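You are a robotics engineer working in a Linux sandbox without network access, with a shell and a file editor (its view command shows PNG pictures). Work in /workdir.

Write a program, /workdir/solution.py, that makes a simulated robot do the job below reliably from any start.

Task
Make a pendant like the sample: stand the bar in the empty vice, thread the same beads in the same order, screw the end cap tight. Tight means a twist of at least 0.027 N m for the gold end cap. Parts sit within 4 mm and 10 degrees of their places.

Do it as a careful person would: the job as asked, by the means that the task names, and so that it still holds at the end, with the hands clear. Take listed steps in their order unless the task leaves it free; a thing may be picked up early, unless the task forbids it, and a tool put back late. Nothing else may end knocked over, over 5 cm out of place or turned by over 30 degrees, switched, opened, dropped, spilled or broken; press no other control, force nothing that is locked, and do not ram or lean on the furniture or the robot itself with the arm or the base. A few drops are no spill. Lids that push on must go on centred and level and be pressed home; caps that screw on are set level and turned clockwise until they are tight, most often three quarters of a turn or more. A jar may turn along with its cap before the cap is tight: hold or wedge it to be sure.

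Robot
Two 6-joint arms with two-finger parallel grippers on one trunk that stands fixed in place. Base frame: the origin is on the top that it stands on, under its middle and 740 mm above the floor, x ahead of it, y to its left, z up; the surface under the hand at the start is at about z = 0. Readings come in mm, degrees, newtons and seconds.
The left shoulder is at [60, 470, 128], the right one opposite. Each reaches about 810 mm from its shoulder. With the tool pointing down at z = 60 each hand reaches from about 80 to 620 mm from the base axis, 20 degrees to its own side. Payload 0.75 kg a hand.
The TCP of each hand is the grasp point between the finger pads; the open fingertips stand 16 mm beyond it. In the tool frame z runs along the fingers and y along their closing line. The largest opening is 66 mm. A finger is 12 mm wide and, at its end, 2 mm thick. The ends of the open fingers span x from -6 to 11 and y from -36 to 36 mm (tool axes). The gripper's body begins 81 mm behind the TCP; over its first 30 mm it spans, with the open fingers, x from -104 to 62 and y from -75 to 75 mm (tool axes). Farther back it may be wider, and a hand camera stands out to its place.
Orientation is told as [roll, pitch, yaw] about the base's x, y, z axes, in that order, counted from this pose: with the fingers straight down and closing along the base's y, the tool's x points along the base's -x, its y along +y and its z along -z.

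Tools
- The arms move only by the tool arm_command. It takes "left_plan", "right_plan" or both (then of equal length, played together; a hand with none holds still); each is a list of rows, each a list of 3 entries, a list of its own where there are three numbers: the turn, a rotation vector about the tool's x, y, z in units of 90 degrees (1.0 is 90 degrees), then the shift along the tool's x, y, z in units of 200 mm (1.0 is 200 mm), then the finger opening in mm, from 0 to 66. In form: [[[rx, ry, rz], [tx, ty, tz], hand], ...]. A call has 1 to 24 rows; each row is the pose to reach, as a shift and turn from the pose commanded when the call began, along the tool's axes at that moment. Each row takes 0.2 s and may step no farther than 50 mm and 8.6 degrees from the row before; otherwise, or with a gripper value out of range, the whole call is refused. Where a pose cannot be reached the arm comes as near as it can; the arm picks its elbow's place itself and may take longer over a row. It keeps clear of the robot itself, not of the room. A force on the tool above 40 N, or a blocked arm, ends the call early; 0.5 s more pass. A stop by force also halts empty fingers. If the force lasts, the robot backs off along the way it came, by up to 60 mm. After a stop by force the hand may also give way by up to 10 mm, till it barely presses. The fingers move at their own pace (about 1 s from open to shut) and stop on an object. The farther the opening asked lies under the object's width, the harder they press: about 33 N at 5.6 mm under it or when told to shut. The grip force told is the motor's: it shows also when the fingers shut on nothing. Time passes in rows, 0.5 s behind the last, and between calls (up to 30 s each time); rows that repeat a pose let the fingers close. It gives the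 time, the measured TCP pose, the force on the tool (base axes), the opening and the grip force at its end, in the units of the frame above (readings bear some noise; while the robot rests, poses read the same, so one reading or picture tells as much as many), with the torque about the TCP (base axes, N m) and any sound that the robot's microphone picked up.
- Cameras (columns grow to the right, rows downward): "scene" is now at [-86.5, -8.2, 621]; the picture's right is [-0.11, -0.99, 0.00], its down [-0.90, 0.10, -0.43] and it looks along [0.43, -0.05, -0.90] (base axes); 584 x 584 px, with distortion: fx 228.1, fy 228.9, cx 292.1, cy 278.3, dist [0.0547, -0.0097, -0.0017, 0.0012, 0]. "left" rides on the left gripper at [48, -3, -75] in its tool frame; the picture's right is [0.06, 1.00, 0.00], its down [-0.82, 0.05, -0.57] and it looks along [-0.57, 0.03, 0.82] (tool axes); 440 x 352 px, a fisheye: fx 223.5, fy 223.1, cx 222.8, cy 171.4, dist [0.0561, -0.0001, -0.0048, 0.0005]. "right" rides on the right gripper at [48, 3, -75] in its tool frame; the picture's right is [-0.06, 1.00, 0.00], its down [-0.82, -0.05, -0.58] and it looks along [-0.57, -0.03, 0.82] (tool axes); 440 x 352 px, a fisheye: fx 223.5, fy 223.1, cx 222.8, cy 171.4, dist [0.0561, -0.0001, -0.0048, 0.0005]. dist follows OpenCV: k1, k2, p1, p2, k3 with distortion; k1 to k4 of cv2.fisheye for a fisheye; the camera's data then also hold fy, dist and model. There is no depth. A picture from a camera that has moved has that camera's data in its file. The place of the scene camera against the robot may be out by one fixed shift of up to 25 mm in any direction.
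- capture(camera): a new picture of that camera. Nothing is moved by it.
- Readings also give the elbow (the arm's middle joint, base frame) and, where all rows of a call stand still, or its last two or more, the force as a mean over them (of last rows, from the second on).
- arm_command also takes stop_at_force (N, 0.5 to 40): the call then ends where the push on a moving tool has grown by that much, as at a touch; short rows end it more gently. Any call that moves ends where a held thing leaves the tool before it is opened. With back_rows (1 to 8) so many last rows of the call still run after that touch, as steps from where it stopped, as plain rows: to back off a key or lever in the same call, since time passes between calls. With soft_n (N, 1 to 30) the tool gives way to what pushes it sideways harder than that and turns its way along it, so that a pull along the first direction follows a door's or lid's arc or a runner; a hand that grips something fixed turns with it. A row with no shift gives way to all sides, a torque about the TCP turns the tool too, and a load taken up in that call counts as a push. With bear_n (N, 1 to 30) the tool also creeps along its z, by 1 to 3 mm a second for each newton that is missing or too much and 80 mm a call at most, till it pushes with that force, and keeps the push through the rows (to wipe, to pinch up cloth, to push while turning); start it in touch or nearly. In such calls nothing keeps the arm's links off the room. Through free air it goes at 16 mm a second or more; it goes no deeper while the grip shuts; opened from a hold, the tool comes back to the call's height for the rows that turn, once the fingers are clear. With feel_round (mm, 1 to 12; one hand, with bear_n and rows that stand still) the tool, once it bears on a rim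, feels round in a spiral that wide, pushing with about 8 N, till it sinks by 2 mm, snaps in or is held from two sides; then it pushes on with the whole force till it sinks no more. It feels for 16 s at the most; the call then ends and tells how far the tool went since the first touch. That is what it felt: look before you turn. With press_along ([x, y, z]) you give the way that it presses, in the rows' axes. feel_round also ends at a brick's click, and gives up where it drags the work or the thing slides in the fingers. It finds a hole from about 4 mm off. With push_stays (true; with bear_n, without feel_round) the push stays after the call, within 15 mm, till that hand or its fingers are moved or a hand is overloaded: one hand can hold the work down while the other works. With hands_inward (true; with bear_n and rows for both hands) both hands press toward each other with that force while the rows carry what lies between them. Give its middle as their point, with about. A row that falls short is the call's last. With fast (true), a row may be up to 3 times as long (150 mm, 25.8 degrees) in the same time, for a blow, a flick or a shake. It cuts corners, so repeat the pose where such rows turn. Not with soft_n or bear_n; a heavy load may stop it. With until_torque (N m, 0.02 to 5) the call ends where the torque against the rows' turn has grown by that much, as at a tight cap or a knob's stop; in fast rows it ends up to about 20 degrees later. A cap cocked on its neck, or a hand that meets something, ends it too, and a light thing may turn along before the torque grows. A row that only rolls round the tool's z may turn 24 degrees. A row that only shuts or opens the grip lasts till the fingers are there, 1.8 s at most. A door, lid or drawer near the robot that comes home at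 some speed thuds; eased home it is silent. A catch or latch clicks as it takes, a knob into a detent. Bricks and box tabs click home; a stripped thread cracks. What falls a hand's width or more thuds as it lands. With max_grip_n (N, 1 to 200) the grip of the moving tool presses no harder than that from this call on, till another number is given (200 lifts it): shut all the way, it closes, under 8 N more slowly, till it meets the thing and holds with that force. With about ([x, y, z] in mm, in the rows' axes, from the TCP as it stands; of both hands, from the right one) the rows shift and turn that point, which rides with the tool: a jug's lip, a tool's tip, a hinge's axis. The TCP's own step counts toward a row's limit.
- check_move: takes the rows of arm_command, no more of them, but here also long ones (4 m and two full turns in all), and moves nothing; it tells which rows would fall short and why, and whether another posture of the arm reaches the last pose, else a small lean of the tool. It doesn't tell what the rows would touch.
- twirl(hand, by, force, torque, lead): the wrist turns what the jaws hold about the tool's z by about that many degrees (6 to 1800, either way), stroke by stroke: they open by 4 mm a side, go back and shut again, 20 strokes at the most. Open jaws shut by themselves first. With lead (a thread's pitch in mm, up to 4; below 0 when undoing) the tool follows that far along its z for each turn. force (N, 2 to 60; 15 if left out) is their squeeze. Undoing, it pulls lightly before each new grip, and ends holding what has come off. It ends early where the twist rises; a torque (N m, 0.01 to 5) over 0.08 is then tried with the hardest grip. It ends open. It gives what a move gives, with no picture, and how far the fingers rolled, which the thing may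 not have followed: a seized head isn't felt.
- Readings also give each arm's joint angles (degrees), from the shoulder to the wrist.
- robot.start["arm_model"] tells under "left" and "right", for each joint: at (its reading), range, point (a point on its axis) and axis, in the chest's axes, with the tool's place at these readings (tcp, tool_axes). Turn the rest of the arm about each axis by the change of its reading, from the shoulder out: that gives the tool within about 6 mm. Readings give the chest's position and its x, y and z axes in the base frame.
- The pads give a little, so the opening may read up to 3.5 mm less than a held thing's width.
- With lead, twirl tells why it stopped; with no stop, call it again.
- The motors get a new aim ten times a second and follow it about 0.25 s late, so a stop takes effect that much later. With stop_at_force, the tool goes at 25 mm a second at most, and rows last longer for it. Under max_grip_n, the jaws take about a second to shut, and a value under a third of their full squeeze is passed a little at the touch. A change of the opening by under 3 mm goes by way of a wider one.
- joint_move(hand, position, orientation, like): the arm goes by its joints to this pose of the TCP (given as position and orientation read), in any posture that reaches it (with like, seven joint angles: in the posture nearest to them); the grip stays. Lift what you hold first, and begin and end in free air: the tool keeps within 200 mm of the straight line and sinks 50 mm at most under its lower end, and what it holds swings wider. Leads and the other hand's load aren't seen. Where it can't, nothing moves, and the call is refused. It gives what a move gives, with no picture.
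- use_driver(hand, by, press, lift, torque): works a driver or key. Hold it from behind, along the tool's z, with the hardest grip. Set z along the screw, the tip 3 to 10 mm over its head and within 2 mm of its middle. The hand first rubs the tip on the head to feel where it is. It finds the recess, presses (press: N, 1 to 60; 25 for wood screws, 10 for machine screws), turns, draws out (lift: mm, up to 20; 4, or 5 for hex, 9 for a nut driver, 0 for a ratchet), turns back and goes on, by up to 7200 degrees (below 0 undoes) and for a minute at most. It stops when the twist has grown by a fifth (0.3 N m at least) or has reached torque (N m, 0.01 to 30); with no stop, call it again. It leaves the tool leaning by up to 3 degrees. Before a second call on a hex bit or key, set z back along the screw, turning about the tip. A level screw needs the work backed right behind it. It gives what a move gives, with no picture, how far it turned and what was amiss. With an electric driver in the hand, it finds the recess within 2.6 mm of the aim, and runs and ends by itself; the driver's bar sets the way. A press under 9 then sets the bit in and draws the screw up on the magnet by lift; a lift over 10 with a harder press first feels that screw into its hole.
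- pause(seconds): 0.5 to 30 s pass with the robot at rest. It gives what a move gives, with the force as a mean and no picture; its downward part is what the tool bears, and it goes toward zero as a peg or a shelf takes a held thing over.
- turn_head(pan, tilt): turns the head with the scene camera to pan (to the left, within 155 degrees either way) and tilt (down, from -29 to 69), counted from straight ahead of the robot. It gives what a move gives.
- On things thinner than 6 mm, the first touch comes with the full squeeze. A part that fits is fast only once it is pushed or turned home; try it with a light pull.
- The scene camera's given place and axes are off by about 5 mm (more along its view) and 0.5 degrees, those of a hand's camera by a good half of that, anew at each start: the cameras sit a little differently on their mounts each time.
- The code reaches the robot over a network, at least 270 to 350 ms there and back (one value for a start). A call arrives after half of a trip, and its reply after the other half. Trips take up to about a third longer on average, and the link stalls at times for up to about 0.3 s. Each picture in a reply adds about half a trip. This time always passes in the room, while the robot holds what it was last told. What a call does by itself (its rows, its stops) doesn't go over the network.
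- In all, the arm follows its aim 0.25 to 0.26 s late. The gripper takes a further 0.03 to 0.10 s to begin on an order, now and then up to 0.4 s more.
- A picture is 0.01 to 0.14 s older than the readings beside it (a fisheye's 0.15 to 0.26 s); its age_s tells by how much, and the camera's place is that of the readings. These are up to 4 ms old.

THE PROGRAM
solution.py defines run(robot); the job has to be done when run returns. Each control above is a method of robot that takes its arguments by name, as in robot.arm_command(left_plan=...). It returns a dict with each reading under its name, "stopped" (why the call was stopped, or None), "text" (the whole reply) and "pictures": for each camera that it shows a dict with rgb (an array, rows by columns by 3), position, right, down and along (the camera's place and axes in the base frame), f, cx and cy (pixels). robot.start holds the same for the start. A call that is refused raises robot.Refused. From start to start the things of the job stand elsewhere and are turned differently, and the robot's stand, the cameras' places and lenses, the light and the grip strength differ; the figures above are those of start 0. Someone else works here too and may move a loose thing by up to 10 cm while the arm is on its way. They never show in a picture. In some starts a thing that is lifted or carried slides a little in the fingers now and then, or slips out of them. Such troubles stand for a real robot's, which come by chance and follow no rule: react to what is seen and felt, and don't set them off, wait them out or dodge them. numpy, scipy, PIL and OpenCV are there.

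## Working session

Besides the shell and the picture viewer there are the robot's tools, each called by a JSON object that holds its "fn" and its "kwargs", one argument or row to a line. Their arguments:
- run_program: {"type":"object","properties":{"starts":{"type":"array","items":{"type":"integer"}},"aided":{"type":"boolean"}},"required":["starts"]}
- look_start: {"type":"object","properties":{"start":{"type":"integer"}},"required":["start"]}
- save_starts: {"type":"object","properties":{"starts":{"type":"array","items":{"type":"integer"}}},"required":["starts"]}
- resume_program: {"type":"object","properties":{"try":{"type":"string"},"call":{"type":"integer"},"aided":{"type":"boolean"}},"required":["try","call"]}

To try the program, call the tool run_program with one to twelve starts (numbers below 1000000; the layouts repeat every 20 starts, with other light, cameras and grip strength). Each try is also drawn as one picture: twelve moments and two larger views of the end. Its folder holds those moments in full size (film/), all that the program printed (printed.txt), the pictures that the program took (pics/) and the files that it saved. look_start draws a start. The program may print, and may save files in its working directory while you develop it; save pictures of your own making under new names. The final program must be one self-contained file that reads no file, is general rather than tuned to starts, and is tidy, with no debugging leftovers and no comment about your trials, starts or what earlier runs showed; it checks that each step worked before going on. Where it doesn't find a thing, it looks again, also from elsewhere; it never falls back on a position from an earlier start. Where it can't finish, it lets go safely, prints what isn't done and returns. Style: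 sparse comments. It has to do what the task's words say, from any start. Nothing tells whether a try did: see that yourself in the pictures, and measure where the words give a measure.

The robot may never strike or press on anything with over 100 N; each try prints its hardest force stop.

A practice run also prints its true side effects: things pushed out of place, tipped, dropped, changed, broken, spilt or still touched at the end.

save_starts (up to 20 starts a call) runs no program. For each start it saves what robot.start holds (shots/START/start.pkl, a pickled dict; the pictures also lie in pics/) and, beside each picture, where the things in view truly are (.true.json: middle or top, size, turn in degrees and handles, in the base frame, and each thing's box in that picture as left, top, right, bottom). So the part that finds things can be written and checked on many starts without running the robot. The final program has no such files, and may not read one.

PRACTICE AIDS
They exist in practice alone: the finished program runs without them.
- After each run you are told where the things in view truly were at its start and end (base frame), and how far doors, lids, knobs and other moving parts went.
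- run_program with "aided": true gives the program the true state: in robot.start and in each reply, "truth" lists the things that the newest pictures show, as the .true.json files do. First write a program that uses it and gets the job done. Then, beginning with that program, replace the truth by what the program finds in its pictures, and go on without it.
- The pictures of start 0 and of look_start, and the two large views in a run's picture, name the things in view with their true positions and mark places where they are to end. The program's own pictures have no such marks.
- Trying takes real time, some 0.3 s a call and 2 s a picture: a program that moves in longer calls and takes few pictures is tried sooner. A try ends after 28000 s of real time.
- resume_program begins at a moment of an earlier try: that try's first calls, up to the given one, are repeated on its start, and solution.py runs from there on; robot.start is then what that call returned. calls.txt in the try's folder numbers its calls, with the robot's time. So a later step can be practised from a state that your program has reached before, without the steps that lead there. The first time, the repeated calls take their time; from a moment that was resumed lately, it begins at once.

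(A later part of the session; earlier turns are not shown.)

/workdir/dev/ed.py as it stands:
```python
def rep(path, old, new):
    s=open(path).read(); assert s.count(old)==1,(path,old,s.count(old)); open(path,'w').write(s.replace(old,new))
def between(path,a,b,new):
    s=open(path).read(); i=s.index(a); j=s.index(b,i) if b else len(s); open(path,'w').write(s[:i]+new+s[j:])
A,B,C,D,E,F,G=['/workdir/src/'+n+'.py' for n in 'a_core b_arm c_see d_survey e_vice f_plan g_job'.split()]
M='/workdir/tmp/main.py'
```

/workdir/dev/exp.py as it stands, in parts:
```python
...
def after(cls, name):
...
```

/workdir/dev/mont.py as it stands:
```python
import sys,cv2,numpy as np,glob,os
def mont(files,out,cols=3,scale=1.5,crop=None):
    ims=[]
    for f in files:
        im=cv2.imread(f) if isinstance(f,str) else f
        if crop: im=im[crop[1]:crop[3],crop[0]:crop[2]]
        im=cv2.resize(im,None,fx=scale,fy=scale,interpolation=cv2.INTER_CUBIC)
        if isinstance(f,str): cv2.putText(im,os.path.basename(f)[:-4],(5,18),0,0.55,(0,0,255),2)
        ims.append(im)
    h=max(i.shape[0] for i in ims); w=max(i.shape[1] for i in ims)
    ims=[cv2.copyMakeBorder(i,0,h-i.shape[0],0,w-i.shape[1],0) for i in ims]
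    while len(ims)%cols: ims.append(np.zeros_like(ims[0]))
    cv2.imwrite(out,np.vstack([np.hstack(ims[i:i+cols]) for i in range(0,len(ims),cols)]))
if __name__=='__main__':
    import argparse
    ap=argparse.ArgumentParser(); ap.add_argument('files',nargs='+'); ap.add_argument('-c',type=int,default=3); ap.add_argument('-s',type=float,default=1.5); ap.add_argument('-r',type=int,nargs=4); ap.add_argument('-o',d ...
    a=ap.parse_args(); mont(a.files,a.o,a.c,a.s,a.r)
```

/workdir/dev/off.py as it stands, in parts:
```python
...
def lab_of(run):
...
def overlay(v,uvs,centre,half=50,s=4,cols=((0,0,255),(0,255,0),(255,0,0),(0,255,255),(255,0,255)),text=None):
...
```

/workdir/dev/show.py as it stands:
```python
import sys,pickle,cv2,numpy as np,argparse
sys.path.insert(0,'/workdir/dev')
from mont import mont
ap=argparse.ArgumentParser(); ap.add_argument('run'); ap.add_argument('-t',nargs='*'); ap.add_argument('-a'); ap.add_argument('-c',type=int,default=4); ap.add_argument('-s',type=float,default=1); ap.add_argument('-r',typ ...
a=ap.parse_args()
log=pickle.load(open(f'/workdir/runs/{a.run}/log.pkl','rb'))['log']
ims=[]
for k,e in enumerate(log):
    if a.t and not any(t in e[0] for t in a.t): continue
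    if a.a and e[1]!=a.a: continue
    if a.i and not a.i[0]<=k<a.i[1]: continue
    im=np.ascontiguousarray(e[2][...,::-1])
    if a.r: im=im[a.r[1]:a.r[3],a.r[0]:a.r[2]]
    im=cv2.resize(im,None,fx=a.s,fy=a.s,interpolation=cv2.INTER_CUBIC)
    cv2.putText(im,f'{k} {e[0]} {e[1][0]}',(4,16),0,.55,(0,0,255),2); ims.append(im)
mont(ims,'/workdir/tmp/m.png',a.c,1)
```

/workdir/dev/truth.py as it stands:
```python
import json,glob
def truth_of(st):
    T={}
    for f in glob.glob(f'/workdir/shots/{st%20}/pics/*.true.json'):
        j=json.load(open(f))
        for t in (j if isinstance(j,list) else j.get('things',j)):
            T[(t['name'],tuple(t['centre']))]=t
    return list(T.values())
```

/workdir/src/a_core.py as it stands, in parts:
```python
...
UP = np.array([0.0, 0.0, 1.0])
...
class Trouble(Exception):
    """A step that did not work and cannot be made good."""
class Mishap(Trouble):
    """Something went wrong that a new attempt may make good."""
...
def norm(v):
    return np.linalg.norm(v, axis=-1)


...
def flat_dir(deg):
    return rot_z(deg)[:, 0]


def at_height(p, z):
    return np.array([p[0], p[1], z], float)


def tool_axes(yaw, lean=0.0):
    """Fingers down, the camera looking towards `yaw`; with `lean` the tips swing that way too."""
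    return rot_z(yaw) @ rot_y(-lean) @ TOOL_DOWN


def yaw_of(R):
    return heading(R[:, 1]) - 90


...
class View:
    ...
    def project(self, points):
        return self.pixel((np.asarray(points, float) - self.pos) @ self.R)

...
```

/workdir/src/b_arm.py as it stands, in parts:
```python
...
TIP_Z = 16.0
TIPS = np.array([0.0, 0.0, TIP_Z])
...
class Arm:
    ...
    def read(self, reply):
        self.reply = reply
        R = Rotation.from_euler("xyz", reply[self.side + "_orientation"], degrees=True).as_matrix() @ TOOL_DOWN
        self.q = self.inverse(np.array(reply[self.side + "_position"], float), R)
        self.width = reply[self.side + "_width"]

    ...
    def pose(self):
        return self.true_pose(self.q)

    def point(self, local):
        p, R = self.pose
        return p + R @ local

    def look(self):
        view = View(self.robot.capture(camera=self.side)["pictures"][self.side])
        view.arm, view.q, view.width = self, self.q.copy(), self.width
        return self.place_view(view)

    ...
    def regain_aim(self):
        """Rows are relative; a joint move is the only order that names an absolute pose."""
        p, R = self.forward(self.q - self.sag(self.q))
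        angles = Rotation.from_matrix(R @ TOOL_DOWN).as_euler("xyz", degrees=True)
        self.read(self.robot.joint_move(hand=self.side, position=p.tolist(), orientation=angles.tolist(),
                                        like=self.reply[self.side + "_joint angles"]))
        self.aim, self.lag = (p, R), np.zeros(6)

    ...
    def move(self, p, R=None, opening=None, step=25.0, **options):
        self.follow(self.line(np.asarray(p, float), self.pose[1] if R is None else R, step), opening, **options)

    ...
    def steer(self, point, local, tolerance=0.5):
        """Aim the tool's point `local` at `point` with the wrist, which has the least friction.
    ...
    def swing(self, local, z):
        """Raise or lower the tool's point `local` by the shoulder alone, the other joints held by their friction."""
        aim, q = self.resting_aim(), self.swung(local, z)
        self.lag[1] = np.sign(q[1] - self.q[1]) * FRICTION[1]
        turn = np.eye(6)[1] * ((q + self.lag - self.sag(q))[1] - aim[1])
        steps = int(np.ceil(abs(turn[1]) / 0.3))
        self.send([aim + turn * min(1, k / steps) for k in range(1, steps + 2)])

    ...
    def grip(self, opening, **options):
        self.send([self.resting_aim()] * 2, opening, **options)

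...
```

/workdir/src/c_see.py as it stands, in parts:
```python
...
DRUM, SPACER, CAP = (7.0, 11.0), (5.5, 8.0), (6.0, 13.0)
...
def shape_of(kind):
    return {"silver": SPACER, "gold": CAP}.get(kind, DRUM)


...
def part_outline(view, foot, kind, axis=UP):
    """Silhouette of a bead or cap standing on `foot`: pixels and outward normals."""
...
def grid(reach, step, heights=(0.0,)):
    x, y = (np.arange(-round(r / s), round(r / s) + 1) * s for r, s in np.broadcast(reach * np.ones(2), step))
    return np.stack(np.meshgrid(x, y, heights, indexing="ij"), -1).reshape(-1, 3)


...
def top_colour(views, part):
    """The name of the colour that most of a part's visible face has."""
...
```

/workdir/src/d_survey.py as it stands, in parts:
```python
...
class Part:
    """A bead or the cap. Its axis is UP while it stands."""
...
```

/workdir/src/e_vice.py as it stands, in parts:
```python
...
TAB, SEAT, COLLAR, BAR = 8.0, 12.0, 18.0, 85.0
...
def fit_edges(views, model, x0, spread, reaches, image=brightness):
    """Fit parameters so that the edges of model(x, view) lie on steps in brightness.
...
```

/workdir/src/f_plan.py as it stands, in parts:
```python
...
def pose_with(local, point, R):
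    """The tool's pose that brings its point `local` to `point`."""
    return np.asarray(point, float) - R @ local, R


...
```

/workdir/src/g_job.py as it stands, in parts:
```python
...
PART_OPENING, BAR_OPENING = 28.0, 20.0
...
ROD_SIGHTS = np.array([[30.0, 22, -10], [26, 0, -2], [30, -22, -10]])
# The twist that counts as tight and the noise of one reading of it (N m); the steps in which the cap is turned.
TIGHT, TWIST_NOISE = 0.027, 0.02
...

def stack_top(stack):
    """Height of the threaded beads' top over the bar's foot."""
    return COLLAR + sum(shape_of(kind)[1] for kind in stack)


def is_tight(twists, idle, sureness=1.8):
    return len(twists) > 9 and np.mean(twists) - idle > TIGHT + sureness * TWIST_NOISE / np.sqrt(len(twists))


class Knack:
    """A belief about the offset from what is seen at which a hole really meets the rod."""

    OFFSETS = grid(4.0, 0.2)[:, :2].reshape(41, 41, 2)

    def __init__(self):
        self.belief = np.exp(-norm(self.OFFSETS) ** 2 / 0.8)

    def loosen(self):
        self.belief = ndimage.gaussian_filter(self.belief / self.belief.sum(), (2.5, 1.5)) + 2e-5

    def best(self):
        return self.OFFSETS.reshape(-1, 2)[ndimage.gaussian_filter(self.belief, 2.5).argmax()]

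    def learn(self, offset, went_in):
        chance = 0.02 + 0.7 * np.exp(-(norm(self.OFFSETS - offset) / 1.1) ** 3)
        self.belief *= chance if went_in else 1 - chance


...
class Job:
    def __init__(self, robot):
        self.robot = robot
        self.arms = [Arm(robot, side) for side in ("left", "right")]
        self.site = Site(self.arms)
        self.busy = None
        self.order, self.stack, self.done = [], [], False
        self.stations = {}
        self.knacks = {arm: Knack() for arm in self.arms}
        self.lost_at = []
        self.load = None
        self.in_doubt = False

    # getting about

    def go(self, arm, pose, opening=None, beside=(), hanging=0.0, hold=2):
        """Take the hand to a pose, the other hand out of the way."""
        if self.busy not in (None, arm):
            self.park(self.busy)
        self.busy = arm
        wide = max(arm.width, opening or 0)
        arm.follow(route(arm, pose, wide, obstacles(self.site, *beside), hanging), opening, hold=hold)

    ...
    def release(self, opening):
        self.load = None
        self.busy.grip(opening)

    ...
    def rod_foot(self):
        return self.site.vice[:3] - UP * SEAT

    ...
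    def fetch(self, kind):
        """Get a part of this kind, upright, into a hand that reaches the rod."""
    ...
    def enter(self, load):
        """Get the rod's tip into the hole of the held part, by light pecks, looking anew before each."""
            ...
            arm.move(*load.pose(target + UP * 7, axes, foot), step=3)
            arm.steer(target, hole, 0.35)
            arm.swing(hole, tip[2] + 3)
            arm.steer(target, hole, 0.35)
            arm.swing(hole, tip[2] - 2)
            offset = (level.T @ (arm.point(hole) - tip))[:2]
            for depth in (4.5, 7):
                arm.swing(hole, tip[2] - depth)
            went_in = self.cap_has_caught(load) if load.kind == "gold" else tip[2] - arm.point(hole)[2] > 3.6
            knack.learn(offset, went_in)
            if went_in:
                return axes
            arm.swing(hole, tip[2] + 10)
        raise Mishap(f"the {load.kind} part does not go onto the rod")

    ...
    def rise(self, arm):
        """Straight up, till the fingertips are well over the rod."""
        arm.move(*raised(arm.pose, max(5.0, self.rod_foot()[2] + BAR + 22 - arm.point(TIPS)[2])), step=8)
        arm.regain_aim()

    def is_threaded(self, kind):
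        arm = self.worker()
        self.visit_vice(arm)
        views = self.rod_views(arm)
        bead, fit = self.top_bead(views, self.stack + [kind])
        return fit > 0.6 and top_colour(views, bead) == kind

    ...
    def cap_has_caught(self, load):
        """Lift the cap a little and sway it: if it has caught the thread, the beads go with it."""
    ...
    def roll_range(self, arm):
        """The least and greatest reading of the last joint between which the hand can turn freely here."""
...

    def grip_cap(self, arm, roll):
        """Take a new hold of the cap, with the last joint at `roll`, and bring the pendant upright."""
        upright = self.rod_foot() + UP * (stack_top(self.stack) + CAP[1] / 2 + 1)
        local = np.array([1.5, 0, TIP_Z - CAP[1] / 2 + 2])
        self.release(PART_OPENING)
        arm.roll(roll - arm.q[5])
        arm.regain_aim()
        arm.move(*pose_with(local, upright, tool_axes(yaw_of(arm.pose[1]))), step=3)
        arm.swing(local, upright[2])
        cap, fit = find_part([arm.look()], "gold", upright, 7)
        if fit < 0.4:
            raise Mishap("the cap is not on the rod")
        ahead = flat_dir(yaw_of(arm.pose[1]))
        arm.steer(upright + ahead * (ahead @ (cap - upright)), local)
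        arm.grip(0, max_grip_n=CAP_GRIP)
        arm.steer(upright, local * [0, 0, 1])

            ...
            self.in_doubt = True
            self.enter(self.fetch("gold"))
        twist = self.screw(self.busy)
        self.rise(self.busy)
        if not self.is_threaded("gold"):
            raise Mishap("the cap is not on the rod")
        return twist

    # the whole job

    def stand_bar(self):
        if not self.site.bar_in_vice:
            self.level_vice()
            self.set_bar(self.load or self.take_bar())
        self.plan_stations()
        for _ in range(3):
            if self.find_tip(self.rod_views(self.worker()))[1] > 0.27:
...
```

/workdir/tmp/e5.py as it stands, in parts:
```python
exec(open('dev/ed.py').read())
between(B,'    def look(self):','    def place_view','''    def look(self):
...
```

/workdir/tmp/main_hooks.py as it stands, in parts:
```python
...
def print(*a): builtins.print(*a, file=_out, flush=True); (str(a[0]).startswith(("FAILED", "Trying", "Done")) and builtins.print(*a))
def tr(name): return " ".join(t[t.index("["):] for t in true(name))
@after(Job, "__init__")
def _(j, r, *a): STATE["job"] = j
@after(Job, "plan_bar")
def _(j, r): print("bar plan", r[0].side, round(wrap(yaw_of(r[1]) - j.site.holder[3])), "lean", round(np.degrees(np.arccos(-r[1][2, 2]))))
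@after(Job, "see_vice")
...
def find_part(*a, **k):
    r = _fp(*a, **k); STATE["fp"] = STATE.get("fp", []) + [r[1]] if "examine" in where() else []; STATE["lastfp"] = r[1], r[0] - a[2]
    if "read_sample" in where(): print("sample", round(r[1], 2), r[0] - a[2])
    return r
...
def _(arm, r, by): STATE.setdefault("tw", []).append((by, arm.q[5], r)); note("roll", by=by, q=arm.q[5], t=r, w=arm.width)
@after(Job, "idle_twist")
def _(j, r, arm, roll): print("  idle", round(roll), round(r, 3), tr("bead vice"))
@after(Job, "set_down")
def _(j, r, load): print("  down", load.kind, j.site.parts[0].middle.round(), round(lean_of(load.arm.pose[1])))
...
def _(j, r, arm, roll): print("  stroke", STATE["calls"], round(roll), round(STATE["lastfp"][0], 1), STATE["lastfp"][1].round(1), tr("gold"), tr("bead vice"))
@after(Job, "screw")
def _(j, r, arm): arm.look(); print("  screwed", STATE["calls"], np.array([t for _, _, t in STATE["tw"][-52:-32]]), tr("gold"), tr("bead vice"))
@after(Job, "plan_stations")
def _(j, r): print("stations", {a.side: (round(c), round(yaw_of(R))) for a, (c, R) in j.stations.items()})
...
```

View /workdir/tmp/m.png

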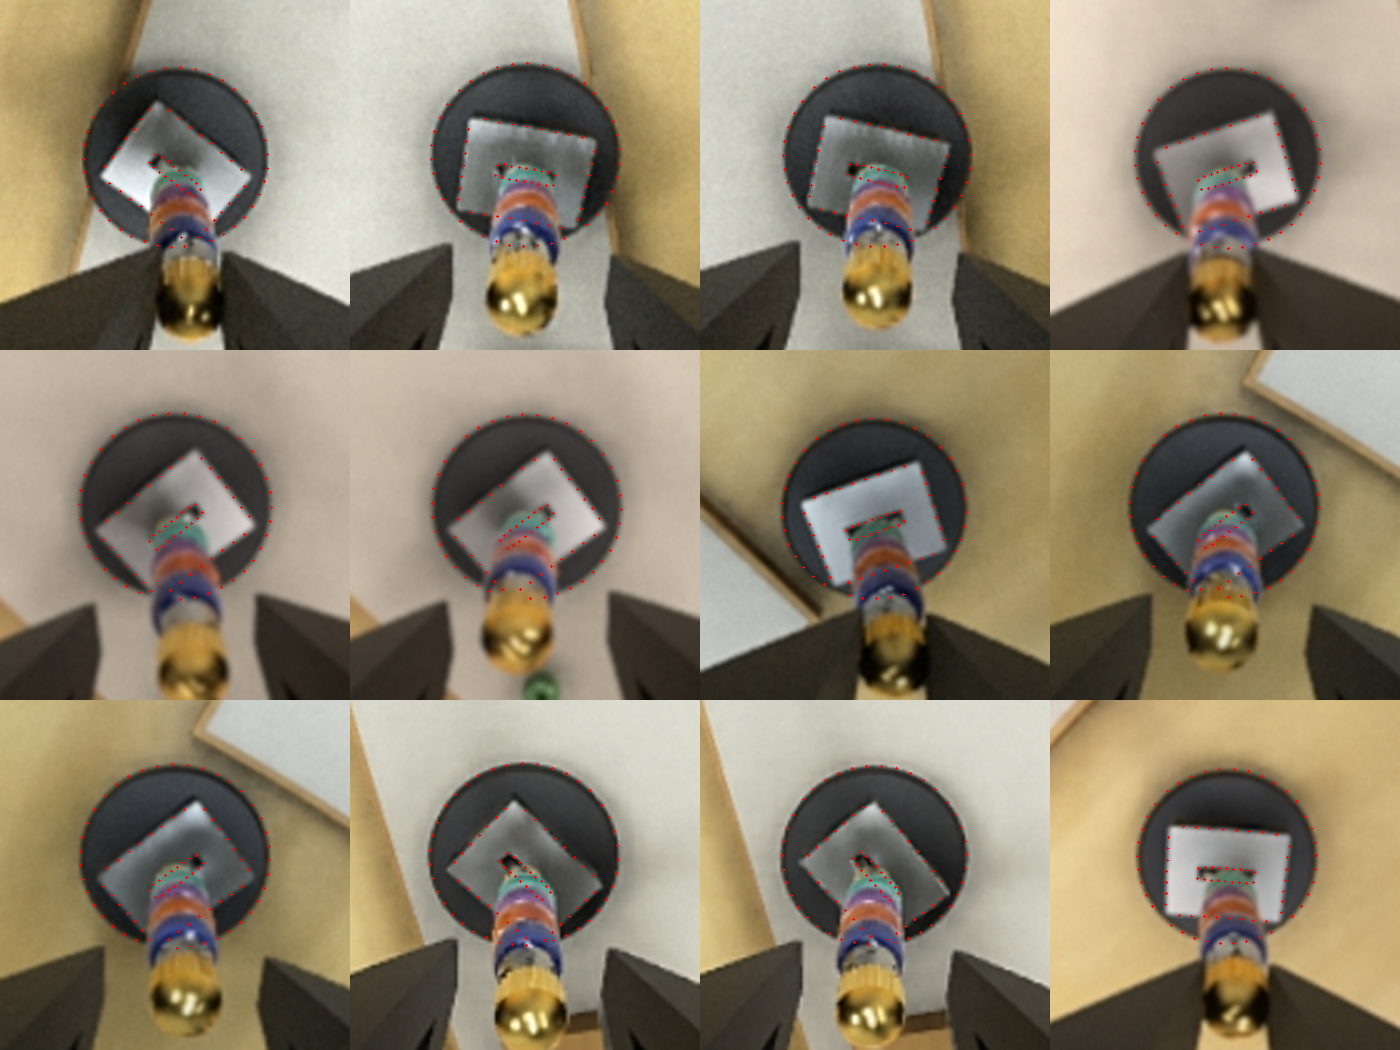

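```bash
cd /workdir; cat > tmp/e6.py <<'EOF'
exec(open('dev/ed.py').read())
between(G,'# The twist that counts as tight','\n\ndef stack_top','''# The twist that counts as tight (N m), the length of the cap's thread, and the steps in which its end is sought.
TIGHT, THREAD = 0.027, 1440.0
STRIDE, CREEP = 8.0, 0.5
CAP_GRIP, FULL_GRIP = 25.0, 200.0
''')
between(G,'def is_tight','class Knack','')
between(G,'    def grip_cap','    # the whole job','''    def vice_heading(self, view):
        """The heading of the vice, which a cap at the end of its thread takes along."""
        fits = [fit_edges([view], vice_edges, self.site.vice - np.eye(6)[3] * turn, np.array([3, 3, 0.3, 6, 0.05, 0.05]),
                          (3, 1.5, 1.2)) for turn in (0, 8, 16)]
        vice, share = max(fits, key=lambda fit: fit[1])
        if share < 0.4:
            raise Mishap("the vice is not under the cap")
        self.site.vice = vice
        return vice[3]

    def grip_cap(self, arm, roll):
        """Take a new hold of the cap, with the last joint at `roll`, and bring the pendant upright."""
        upright = self.rod_foot() + UP * (stack_top(self.stack) + CAP[1] / 2 + 1)
        local = np.array([1.0, 0, TIP_Z - CAP[1] / 2 + 2])
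        self.release(PART_OPENING)
        arm.roll(roll - arm.q[5])
        arm.regain_aim()
        arm.move(*pose_with(local, upright, tool_axes(yaw_of(arm.pose[1]))), step=3)
        arm.swing(local, upright[2])
        view = arm.look()
        cap, fit = find_part([view], "gold", upright, 7)
        if fit < 0.4:
            raise Mishap("the cap is not on the rod")
        self.vice_heading(view)
        ahead, upright = flat_dir(yaw_of(arm.pose[1])), at_height(self.site.vice, upright[2])
        arm.steer(upright + ahead * (ahead @ (cap - upright)), local)
        arm.grip(0, max_grip_n=CAP_GRIP)
        arm.steer(upright, local * [0, 0, 1])

    def turn_cap(self, arm, high):
        """One stroke, in short strides near the thread's end. True if it stops because the vice comes along."""
        start = self.site.vice[3]
        while arm.q[5] < high - STRIDE:
            before = arm.q[5]
            arm.roll(np.clip(THREAD - 100 - self.turned, STRIDE, high - before))
            self.turned += arm.q[5] - before
            if start - self.vice_heading(arm.look()) > 5:
                return True
        return False

    def tighten(self, arm):
        """Press the vice down so that it resists more, creep on, and let go.

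        Returns the twist, read against that of the idle hand, and whether the vice has still come along.
        """
        start, roll = self.site.vice[3], arm.q[5]
        arm.swing(TIPS, arm.point(TIPS)[2] - 4)
        twist = np.mean([arm.roll(CREEP) for _ in range(20)][4:])
        came_along = start - self.vice_heading(arm.look()) > 4
        self.release(PART_OPENING)
        arm.roll(roll - 4 - arm.q[5])
        return twist - np.mean([arm.roll(CREEP) for _ in range(28)][8:]), came_along

    def screw(self, arm):
        """Turn the cap till it is tight. Returns its twist."""
        low, high = self.roll_range(arm)
        while self.turned < 2 * THREAD:
            self.grip_cap(arm, low)
            if self.turn_cap(arm, high - 10) or self.turned > THREAD:
                twist, came_along = self.tighten(arm)
                if twist > TIGHT if came_along else twist > 2 * TIGHT and self.turned > THREAD:
                    return twist
        raise Trouble("the cap does not come tight")

    def close(self):
        if not (self.in_doubt and self.is_threaded("gold")):
            self.in_doubt, self.turned = True, 0.0
            self.enter(self.fetch("gold"))
        twist = self.screw(self.busy)
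        self.rise(self.busy)
        if not self.is_threaded("gold"):
            raise Mishap("the cap is not on the rod")
        return twist

''')
rep(G,'''        self.in_doubt = False

    # getting''','''        self.in_doubt = False
        self.turned = 0.0

    # getting''')
H='/workdir/tmp/main_hooks.py'
between(H,'@after(Job, "idle_twist")','@after(Job, "set_down")','''@after(Job, "tighten")
def _(j, r, arm): print("  tighten", STATE["calls"], round(r[0], 3), r[1], "turned", round(j.turned), np.array([t for _, _, t in STATE["tw"][-49:-29]]), np.mean([t for _, _, t in STATE["tw"][-20:]]).round(3), round(j.site.vice[3], 1), tr("gold"), tr("bead vice"))
@after(Job, "vice_heading")
def _(j, r, view): STATE.setdefault("vh", []).append(f"{j.turned:.0f}:{r:.1f}/{STATE.get('tw', [(0, 0, 0)])[-1][2]:.2f}")
@after(Job, "turn_cap")
def _(j, r, arm, high): print("   turn", r, " ".join(STATE["vh"]), tr("gold"), tr("bead vice")); STATE["vh"] = []
''')
between(H,'@after(Job, "screw")','@after(Job, "plan_stations")','')
EOF
python3 tmp/e6.py; cat > tmp/t12.py <<'EOF'
exec(open('dev/off.py').read())
import re
for run in sorted(glob.glob('runs/03[012]_*')):
    run=run[5:]
    try: L=open(f'runs/{run}/out.txt').read()
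    except: continue
    P=re.findall(r'peck \d+ \[(.*?)\] (IN |out) (\S+)',L)
    if P: print(run,' '.join(f"{d}{'*' if w=='IN ' else ''}" for o,w,d in P))
EOF
python3 tmp/t12.py
```

```text
032_start42 -0.6 -0.7 -0.5 5.5* 0.4 6.5* 1.0 1.2 1.0 0.7 1.0 0.4 0.7 1.2 1.2 0.5 1.1 1.2 0.7 0.8 1.4 0.6 1.4 1.2 1.1 1.3 3.3 1.0 1.5 1.6 1.1 -0.0 0.6 3.5 0.5 0.4 -0.0 1.1 1.2 1.3 1.9 1.6 0.9 0.8 1.9 1.6 5.1* 7.3* 8.5* 3.6* 7.3* 1.6 10.1*
032_start43 6.9* 7.8* 0.5 1.0 7.8* 7.5* 6.1* 6.4* 2.8*
032_start45 6.6* 5.8* 1.7 7.1* 0.3 0.0 0.0 -0.1 5.3* 6.4* -1.3 -1.3 -0.5 -0.0 6.6* 1.3*
032_start47 7.1* 8.0* 7.6* 7.2* 1.9 5.0* 7.2* 3.2*
032_start48 0.6 -0.3 7.8* 9.7* -0.2 -0.5 -0.6 -2.1 -1.6 7.1* -1.7 8.0* -0.2 7.3* 7.6* 2.7*
032_start50 0.0 6.7* 0.5 7.9* 1.0 4.9* 5.1* 7.1* 0.5 7.0* 2.0*
032_start54 -0.6 -1.0 -0.9 7.3* 6.7* 6.8* 7.0* 6.9* 7.7*
```

```bash
cd /workdir; cat > tmp/t13.py <<'EOF'
exec(open('dev/off.py').read())
ims=[]
for run in sorted(glob.glob('runs/03[12]_*'))+sorted(glob.glob('runs/02[0-9]_*')):
    run=run[5:]
    try:
        arms,views,conv=lab_of(run); N=pickle.load(open(f'runs/{run}/log.pkl','rb'))['notes']
    except Exception as e: continue
    if not N: continue
    out={'absent':[],'present':[],'a2':[],'p2':[]}
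    for n in N:
        if n['what']=='rod' and 'stack' in n:
            vs=views[n['pic']-3:n['pic']]; foot=n['vice'][:3]-UP*SEAT
            k=len(n['stack'])
            if k in (0,1,5,6):
                stack=n['stack'][:k if k in (1,6) else None]+(['silver'] if k in (0,5) else [])
                h=stack_top(stack)-4
                m,fit=find_part(vs,'silver',foot+UP*h,7*h/BAR)
                key={0:'absent',1:'present',5:'a2',6:'p2'}[k]
                out[key].append(f"{fit:.2f}"+(top_colour(vs,Part('silver',m))[0] if k>4 else ''))
                if k<2 and len(out[key])==1 and len(ims)<24:
                    v=vs[1]; uv,_=part_outline(v,m-UP*4,'silver'); ims.append(overlay(v,[uv[::2]],v.project(m),28,4,text=f'{key} {fit:.2f}'))
    if out['present']: print(run,out)
mont(ims,'tmp/m.png',6,1)
EOF
python3 tmp/t13.py
```

```text
032_start42 {'absent': ['-0.08', '-0.22', '-0.29', '-0.15', '-0.16'], 'present': ['0.71', '0.83'], 'a2': ['1.19b', '1.00b', '1.09b'], 'p2': []}
032_start43 {'absent': ['-0.09', '-0.22'], 'present': ['1.07'], 'a2': ['1.14b'], 'p2': ['1.91s']}
032_start45 {'absent': ['-0.11', '0.00'], 'present': ['0.96'], 'a2': ['1.09b', '1.11b', '1.14b', '1.03b', '1.10b'], 'p2': ['1.76s']}
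032_start47 {'absent': ['-0.13', '-0.07'], 'present': ['0.98'], 'a2': ['0.93b'], 'p2': ['1.70s']}
032_start48 {'absent': ['-0.04', '0.11', '-0.09', '0.03'], 'present': ['1.07'], 'a2': ['1.10b'], 'p2': ['1.83s']}
032_start50 {'absent': ['-0.05', '-0.05', '-0.12'], 'present': ['0.84', '0.83'], 'a2': ['1.16b', '1.13b'], 'p2': ['1.96s']}
032_start54 {'absent': ['-0.07', '0.04', '-0.02', '-0.11', '-0.06'], 'present': ['0.84'], 'a2': ['0.99b'], 'p2': []}
020_start12 {'absent': ['-0.04'], 'present': ['-0.10'], 'a2': ['0.07s'], 'p2': ['0.17s']}
021_start12 {'absent': ['-0.24'], 'present': ['1.27'], 'a2': [], 'p2': []}
021_start5 {'absent': ['-0.08', '-0.20'], 'present': ['0.97'], 'a2': ['0.99b'], 'p2': ['1.22b', '0.07s']}
021_start8 {'absent': ['-0.07'], 'present': ['1.09'], 'a2': [], 'p2': []}
022_start12 {'absent': ['-0.24'], 'present': ['1.30', '1.36', '1.22', '1.17'], 'a2': ['1.21b', '1.26b', '1.21b', '1.22b', '1.19b', '1.32b', '1.25b'], 'p2': ['2.04s']}
022_start3 {'absent': ['-0.01', '-0.16', '-0.10', '-0.07', '0.04', '-0.02', '-0.06', '-0.07', '-0.13'], 'present': ['1.15', '1.12', '1.21', '1.20'], 'a2': ['1.18b'], 'p2': ['1.60s', '1.57s']}
022_start5 {'absent': ['-0.17'], 'present': ['0.93'], 'a2': ['1.22b', '1.20b', '1.15b'], 'p2': ['1.87s', '0.23s']}
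027_start20 {'absent': ['-0.08', '-0.13', '-0.01'], 'present': ['1.17'], 'a2': ['1.17b', '1.20b', '1.14b'], 'p2': ['1.74s']}
027_start24 {'absent': ['-0.04', '0.06', '0.05'], 'present': ['0.97'], 'a2': ['1.21b'], 'p2': ['2.11s']}
027_start29 {'absent': ['-0.20', '-0.09', '-0.17', '-0.16', '-0.33'], 'present': ['1.03', '1.17'], 'a2': ['1.24b', '1.31b'], 'p2': ['1.81s']}
027_start30 {'absent': ['-0.11', '-0.20', '-0.06', '0.03'], 'present': ['0.89'], 'a2': [], 'p2': []}
027_start33 {'absent': ['-0.18', '-0.09', '-0.25'], 'present': ['0.74', '0.95', '0.78', '0.76', '0.87', '0.96'], 'a2': ['1.14b'], 'p2': ['1.76s']}
```

```bash
cd /workdir; cat > tmp/e7.py <<'EOF'
exec(open('dev/ed.py').read())
rep(G,'return fit > 0.6 and top_colour(views, bead) == kind','return fit > 0.35 and top_colour(views, bead) == kind')
rep(G,'''    OFFSETS = grid(4.0, 0.2)[:, :2].reshape(41, 41, 2)
''','''    OFFSETS = grid(2.8, 0.2)[:, :2].reshape(29, 29, 2)
''')
rep(G,'''        return self.OFFSETS.reshape(-1, 2)[ndimage.gaussian_filter(self.belief, 2.5).argmax()]''',
'''        chances = ndimage.gaussian_filter(self.belief, 2.5) * (norm(self.OFFSETS) < 2.7)
        return self.OFFSETS.reshape(-1, 2)[chances.argmax()]''')
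rep(G,'''            went_in = self.cap_has_caught(load) if load.kind == "gold" else tip[2] - arm.point(hole)[2] > 3.6
''','''            if load.kind != "gold" and 2.2 < tip[2] - arm.point(hole)[2] < 4.5:
                arm.swing(hole, tip[2] - 10)
            went_in = self.cap_has_caught(load) if load.kind == "gold" else tip[2] - arm.point(hole)[2] > 4.5
''')
EOF
python3 tmp/e7.py; tail -40 runs/032_start54/out.txt | cut -c1-260; python3 dev/show.py 032_start54 -i 176 196 -c 5 -s 0.72
```

```text
  grip thread/fetch/pick 9.4 32.6
  peck 156 [-2.   1.7] IN  7.7 rod [ 3.1  0.9 73. ] 0.7 load [ 0.5  0.6 12.2] 0.9
  threaded True 1.66 [2.1 0.8 0. ] [ 352 -213   86] y-27 t2
examine 162 r (165, 12, -2.5) gold True [ 269.8 -232.6    6. ] -20 1.76 [ 268 -232    6] y-115 t89
examine 164 r (70, 20, -2.5) gold True [ 265.  -237.2    6. ] -110 0.82 [ 268 -232    6] y-115 t89
examine 166 r (70, 37, -2.5) gold True [ 264.6 -235.2    6. ] 120 0.82 [ 268 -232    6] y-115 t89
examine 168 r (120, -21, -2.5) gold True [ 269.1 -232.6    6. ] -50 1.02 [ 268 -232    6] y-115 t89
examine 170 r (220, -15, -2.5) gold False [ 268.9 -231.2    6. ] -60 1.07 [ 268 -232    6] y-115 t89
sought gold [('green', 49, [132.0, -203.0, 18.0]), ('pink', 49, [180.0, -247.0, 18.0]), ('gold', 91, [265.0, -230.0, 6.0]), ('silver', 44, [390.0, -216.0, 4.0]), ('orange', 32, [380.0, -197.0, 6.0]), ('silver', 31, [163.0, 20.0, 16.0])]
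examine 176 r (165, 12, -2.5) gold True [ 269.8 -232.9    6. ] -30 1.8 [ 268 -232    6] y-115 t89
examine 178 r (60, 20, -2.5) gold True [ 268.4 -232.8    6. ] -20 0.98 [ 268 -232    6] y-115 t89
  !! 690 arm_command stopped in row 5 (right hand): the force on the tool passed its limit at 46 N (the readings are from after the stop); the commanded pose is now the measured one [] close/fetch/pick
Trying again: stopped in row 5 (right hand): the force on the tool passed its limit at 46 N (the readings are from after the stop); the commanded pose is now the measured one
  threaded False 0.63 [-0.2 -1.4 -1. ] [ 268 -232    6] y-114 t88
sought gold [('green', 49, [132.0, -203.0, 18.0]), ('pink', 49, [180.0, -247.0, 18.0]), ('silver', 44, [390.0, -216.0, 4.0]), ('silver', 31, [163.0, 20.0, 16.0]), ('gold', 87, [265.0, -229.0, 6.0]), ('orange', 34, [382.0, -197.0, 6.0])]
examine 188 r (165, 12, -2.5) gold True [ 269.9 -232.3    6. ] -20 1.81 [ 268 -232    6] y-114 t88
examine 190 r (70, 20, -2.5) gold True [ 268.2 -233.1    6. ] -30 0.99 [ 268 -232    6] y-114 t88
  !! 723 arm_command stopped in row 5 (right hand): the force on the tool passed its limit at 47 N (the readings are from after the stop); the commanded pose is now the measured one [] close/fetch/pick
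Trying again: stopped in row 5 (right hand): the force on the tool passed its limit at 47 N (the readings are from after the stop); the commanded pose is now the measured one
  threaded False 0.66 [-0.1 -1.2 -1. ] [ 268 -232    6] y-115 t88
sought gold [('green', 49, [132.0, -203.0, 18.0]), ('pink', 49, [180.0, -247.0, 18.0]), ('silver', 31, [163.0, 20.0, 16.0]), ('gold', 90, [265.0, -229.0, 6.0]), ('silver', 44, [392.0, -215.0, 4.0]), ('orange', 34, [381.0, -196.0, 6.0])]
examine 200 r (165, 12, -2.5) gold True [ 270.  -232.6    6. ] -20 1.68 [ 268 -232    6] y-115 t88
examine 202 r (70, 20, -2.5) gold True [ 268.1 -233.4    6. ] -30 0.92 [ 268 -232    6] y-115 t88
  !! 756 arm_command stopped in row 5 (right hand): the force on the tool passed its limit at 48 N (the readings are from after the stop); the commanded pose is now the measured one [] close/fetch/pick
Trying again: stopped in row 5 (right hand): the force on the tool passed its limit at 48 N (the readings are from after the stop); the commanded pose is now the measured one
  threaded False 0.64 [-0.4 -1.6 -1. ] [ 268 -232    6] y-115 t88
sought gold [('green', 49, [132.0, -203.0, 18.0]), ('pink', 49, [180.0, -247.0, 18.0]), ('silver', 31, [163.0, 20.0, 16.0]), ('orange', 34, [381.0, -196.0, 6.0]), ('gold', 96, [265.0, -230.0, 6.0]), ('silver', 36, [391.0, -215.0, 4.0])]
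examine 212 r (165, 12, -2.5) gold True [ 270.1 -232.8    6. ] -30 1.92 [ 268 -232    6] y-115 t88
examine 214 r (60, 20, -2.5) gold True [ 268.7 -232.6    6. ] -70 0.85 [ 268 -232    6] y-115 t88
examine 216 r (110, 37, -2.5) gold True [ 269.2 -234.9    6. ] -30 1.55 [ 268 -232    6] y-115 t88
examine 218 r (60, 20, -2.5) gold True [ 265.3 -237.4    6. ] -110 0.87 [ 268 -232    6] y-115 t88
examine 220 r (70, 37, -2.5) gold False [ 268.  -234.2    6. ] -60 0.71 [ 268 -232    6] y-115 t88
sought gold [('green', 49, [132.0, -203.0, 18.0]), ('pink', 49, [180.0, -247.0, 18.0]), ('silver', 31, [163.0, 20.0, 16.0]), ('gold', 99, [265.0, -230.0, 6.0]), ('silver', 36, [390.0, -215.0, 4.0]), ('orange', 30, [381.0, -197.0, 6.0])]
examine 226 r (165, 12, -2.5) gold True [ 270.1 -232.6    6. ] -20 1.76 [ 268 -232    6] y-115 t88
examine 228 r (70, 20, -2.5) gold True [ 268.7 -233.2    6. ] -70 0.96 [ 268 -232    6] y-115 t88
examine 230 r (110, 37, -2.5) gold True [ 269. -235.    6.] -30 1.42 [ 268 -232    6] y-115 t88
examine 232 r (60, 20, -2.5) gold True [ 268.9 -232.7    6. ] -70 0.82 [ 268 -232    6] y-115 t88
examine 234 r (110, 37, -2.5) gold True [ 269.2 -235.     6. ] -30 1.42 [ 268 -232    6] y-115 t88
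FAILED ['run', 'run', 'persist', 'close', 'fetch'] Trouble('the gold part cannot be picked up')
Stopped: the gold part cannot be picked up. Not done: screw the cap tight.
```

View /workdir/tmp/m.png

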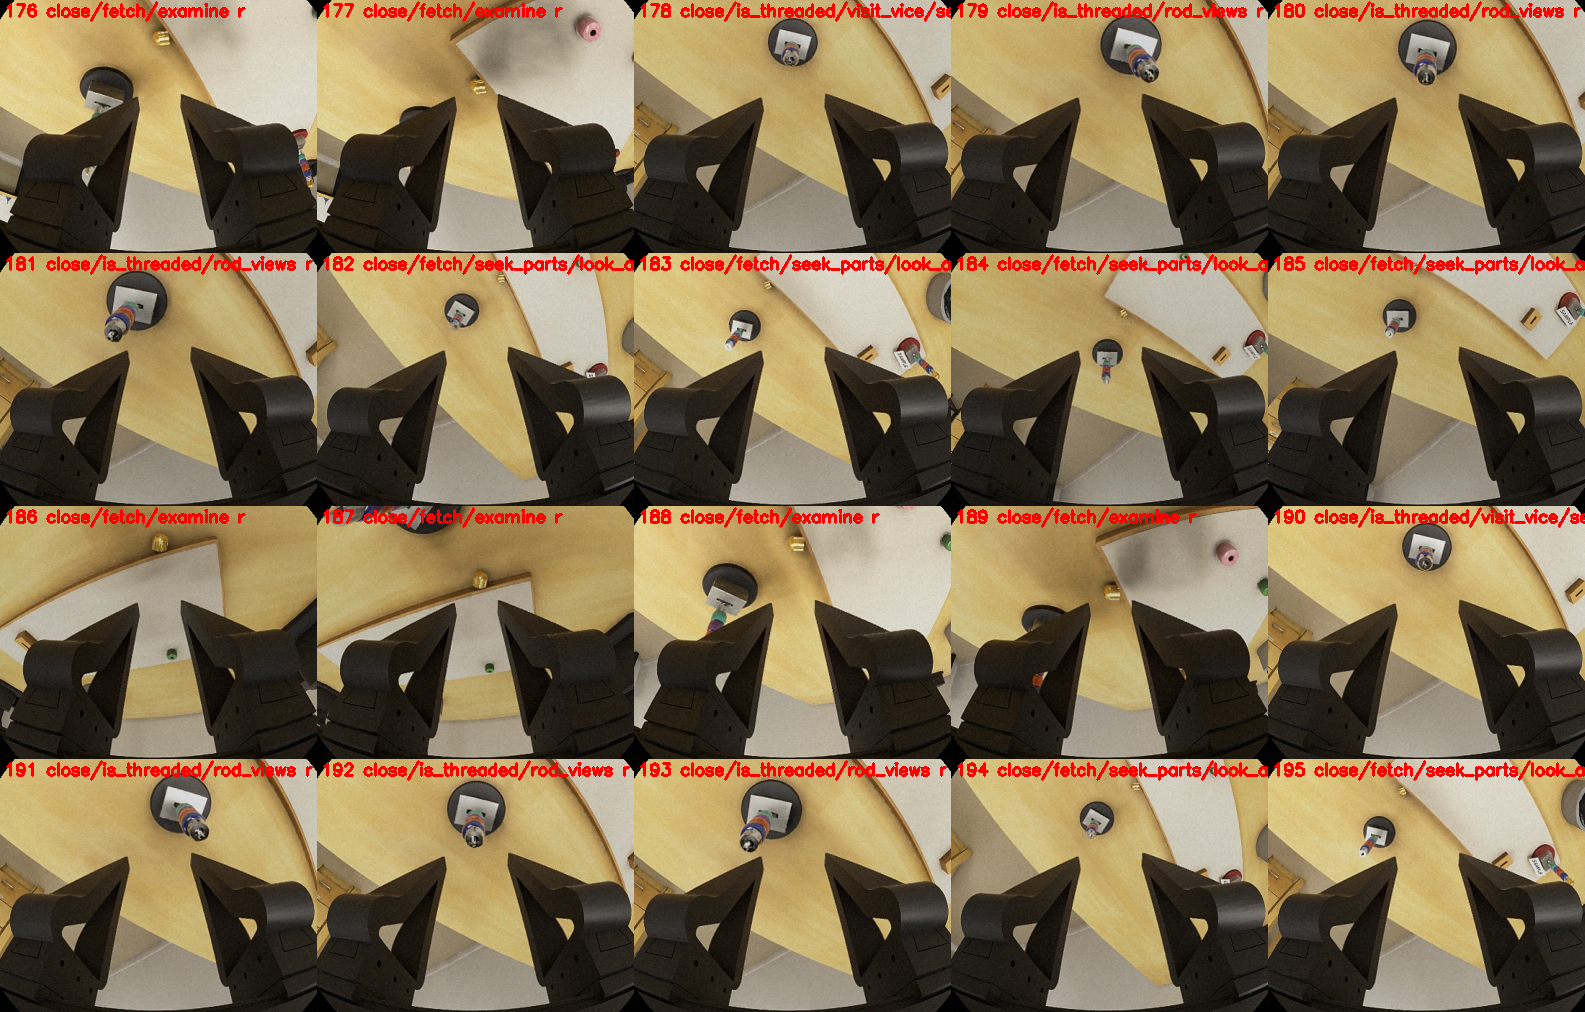

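```bash
cd /workdir; grep -n "examine\|down\|sought\|!!" runs/032_start42/out.txt | cut -c1-200; cat > tmp/t14.py <<'EOF'
exec(open('dev/off.py').read())
ims=[]
for run,rng in (('032_start42',(255,300)),('032_start54',(160,190)),('032_start43',(0,300))):
    arms,views,conv=lab_of(run); N=pickle.load(open(f'runs/{run}/log.pkl','rb'))['notes']
    for n in N:
        if n['what']=='examine' and rng[0]<=n['pic']<rng[1]:
            for v in views[n['pic']-2:n['pic']]:
                uv,_=part_outline(v,n['middle']-n['axis']*shape_of(n['kind'])[1]/2,n['kind'],n['axis'])
                ims.append(overlay(v,[uv[::2]],v.project(n['middle']),22,4,text=f"{n['pic']} {n['axis'][2]:.0f}"))
mont(ims[:54],'tmp/m.png',8,1)
EOF
python3 tmp/t14.py
```

```text
22:examine 32 l (-75, 0, 0) silver True [159.6   6.7  16. ] up 1.54 [160   6  16] y11 t0 [303 105  16] y-148 t0
31:examine 55 l (-75, 0, 0) teal True [189.2 -41.   17.5] up 1.83 [189 -42  18] y-61 t0
36:examine 68 r (60, 0, 0) purple True [ 208.4 -215.6    5.5] up 2.82 [ 209 -215    6] y113 t0
55:  down purple [397. -18.   6.] -1
57:examine 123 r (60, 0, 0) purple True [399.1 -20.8   5.5] up 2.87 [399 -21   6] y118 t0
76:  down purple [401. -20.   6.] -1
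78:examine 178 r (60, 0, 0) purple True [400.3 -20.4   5.5] up 2.96 [400 -21   6] y119 t0
92:sought purple [('green', 224, [191.0, -103.0, 18.0]), ('pink', 166, [240.0, -147.0, 18.0]), ('blue', 99, [325.0, -79.0, 6.0]), ('purple', 73, [329.0, -4.0, 6.0]), ('gold', 47, [112.0, 84.0, 6.0]), 
93:examine 220 r (165, 24, -2.5) purple True [326.6  -4.2   5.5] up 2.22 [328  -4   6] y-100 t0
95:  down purple [ 79. 178.   6.] 23
96:examine 222 l (-90, 0, 0) purple False [ 74.2 180.7   5.5] up 0.03 [128 265   6] y148 t0
97:sought purple [('green', 199, [191.0, -103.0, 18.0]), ('blue', 197, [325.0, -78.0, 6.0]), ('gold', 184, [112.0, 85.0, 6.0]), ('pink', 178, [240.0, -146.0, 18.0]), ('orange', 149, [366.0, 171.0, 6.0
98:examine 246 l (-75, 0, 0) purple True [128.3 264.8   5.5] up 2.6 [128 265   6] y148 t0
102:examine 256 l (-45, 0, 0) orange True [367.4 171.3   5.5] up 2.24 [366 171   6] y-39 t0
106:examine 266 r (-180, 24, -2.5) blue True [324.9 -79.1   7. ] 10 2.33 [324 -79   7] y-85 t90
107:examine 268 r (190, 37, -2.5) blue True [323.9 -79.2   5.5] up 2.18 [324 -79   7] y-85 t90
108:examine 270 r (-180, 24, -2.5) blue True [324.6 -78.8   7. ] 10 2.35 [324 -79   7] y-85 t90
109:examine 272 r (190, 37, -2.5) blue True [323.7 -79.1   5.5] up 2.09 [324 -79   7] y-85 t90
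110:examine 274 r (-180, 24, -2.5) blue True [323.6 -78.8   5.5] up 2.31 [324 -79   7] y-85 t90
112:  down blue [ 120. -179.    6.] 24
113:examine 276 r (75, 0, 0) blue True [ 118.  -182.2    7. ] 80 2.05 [ 118 -182    7] y168 t90
114:examine 278 l (260, 37, 0) blue True [ 119.1 -180.5    7. ] 80 2.68 [ 118 -182    7] y168 t90
116:  !! 1598 arm_command None ['left hand out of reach, approached as far as the arm can: row 4 (row 4: joint 5 at its end (1 is at the shoulder); short by 8.0 mm and 2.0 degrees)'] thread/fetch/set_
117:  down blue [401. 179.   6.] -31
118:examine 280 l (-45, 0, 0) blue True [401.4 178.2   5.5] up 3.02 [400 178   6] y-64 t180
122:examine 290 l (-150, 24, 0) silver True [303.9 105.   16. ] up 1.34 [294  13  46] y9 t2 [303 105  16] y-148 t0
124:  down silver [  80. -179.    4.] 23
125:examine 292 r (90, 0, 0) silver True [  78.6 -181.7    4. ] up 1.08 [294  13  46] y9 t2 [  80 -181    4] y-85 t0
131:sought silver [('green', 199, [191.0, -103.0, 18.0]), ('pink', 178, [240.0, -146.0, 18.0]), ('silver', 74, [385.0, -122.0, 4.0]), ('gold', 49, [111.0, 85.0, 6.0])]
132:examine 310 r (45, 0, 0) silver True [ 385.9 -122.3    4. ] up 1.52 [294  13  46] y9 t0 [ 386 -122    4] y50 t180
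136:  !! 1811 arm_command None ['heard: thud'] thread/release
140:sought silver [('green', 199, [191.0, -103.0, 18.0]), ('gold', 187, [112.0, 86.0, 6.0]), ('pink', 184, [240.0, -146.0, 18.0]), ('silver', 153, [426.0, -31.0, 4.0])]
141:examine 349 r (45, 0, 0) silver False [425.5 -30.6   4. ] up 0.55 [293  13  46] y9 t3 [427 -31   5] y26 t90
142:sought silver [('green', 199, [191.0, -103.0, 18.0]), ('gold', 183, [112.0, 86.0, 6.0]), ('pink', 163, [239.0, -147.0, 18.0]), ('silver', 154, [426.0, -31.0, 4.0])]
143:examine 373 r (45, 0, 0) silver False [425.1 -30.5   4. ] up 0.51 [293  13  46] y9 t3 [427 -31   5] y26 t90
144:sought silver [('green', 199, [191.0, -103.0, 18.0]), ('gold', 191, [112.0, 85.0, 6.0]), ('pink', 176, [240.0, -146.0, 18.0]), ('silver', 149, [427.0, -31.0, 4.0])]
145:examine 397 r (45, 0, 0) silver False [425.1 -30.6   4. ] up 0.42 [293  13  46] y9 t3 [427 -31   5] y26 t90
146:sought silver [('green', 199, [191.0, -103.0, 18.0]), ('gold', 180, [112.0, 85.0, 6.0]), ('pink', 170, [240.0, -146.0, 18.0]), ('silver', 160, [427.0, -31.0, 4.0])]
147:examine 421 r (45, 0, 0) silver False [424.6 -29.7   4. ] up 0.51 [293  13  46] y9 t3 [427 -31   5] y26 t90
148:sought silver [('green', 197, [191.0, -103.0, 18.0]), ('gold', 185, [111.0, 86.0, 6.0]), ('pink', 161, [240.0, -146.0, 18.0]), ('silver', 146, [427.0, -31.0, 4.0])]
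149:examine 445 r (45, 0, 0) silver False [424.5 -30.1   4. ] up 0.44 [293  13  46] y9 t3 [427 -31   5] y26 t90
150:sought silver [('green', 199, [191.0, -103.0, 18.0]), ('gold', 189, [112.0, 84.0, 6.0]), ('pink', 179, [240.0, -147.0, 18.0]), ('silver', 154, [426.0, -31.0, 4.0])]
151:examine 469 r (45, 0, 0) silver False [424.8 -30.6   4. ] up 0.47 [293  13  46] y9 t3 [427 -31   5] y26 t90
152:sought silver [('green', 199, [191.0, -103.0, 18.0]), ('gold', 183, [112.0, 85.0, 6.0]), ('pink', 182, [239.0, -146.0, 18.0]), ('silver', 148, [427.0, -30.0, 4.0])]
153:examine 493 r (45, 0, 0) silver False [425.2 -30.3   4. ] up 0.45 [293  13  46] y9 t3 [427 -31   5] y26 t90
154:sought silver [('green', 199, [191.0, -103.0, 18.0]), ('gold', 187, [111.0, 84.0, 6.0]), ('pink', 179, [239.0, -146.0, 18.0]), ('silver', 151, [427.0, -32.0, 4.0])]
155:examine 517 r (45, 0, 0) silver False [424.6 -30.3   4. ] up 0.45 [293  13  46] y9 t3 [427 -31   5] y26 t90
156:sought silver [('green', 199, [191.0, -103.0, 18.0]), ('gold', 179, [111.0, 85.0, 6.0]), ('pink', 174, [240.0, -146.0, 18.0]), ('silver', 149, [427.0, -31.0, 4.0])]
157:examine 541 r (45, 0, 0) silver False [425.3 -30.8   4. ] up 0.46 [293  13  46] y9 t3 [427 -31   5] y26 t90
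158:sought silver [('green', 199, [191.0, -103.0, 18.0]), ('gold', 182, [111.0, 85.0, 6.0]), ('pink', 171, [240.0, -147.0, 18.0]), ('silver', 139, [427.0, -30.0, 4.0])]
159:examine 565 r (45, 0, 0) silver False [425.4 -30.2   4. ] up 0.48 [293  13  46] y9 t3 [427 -31   5] y26 t90
```

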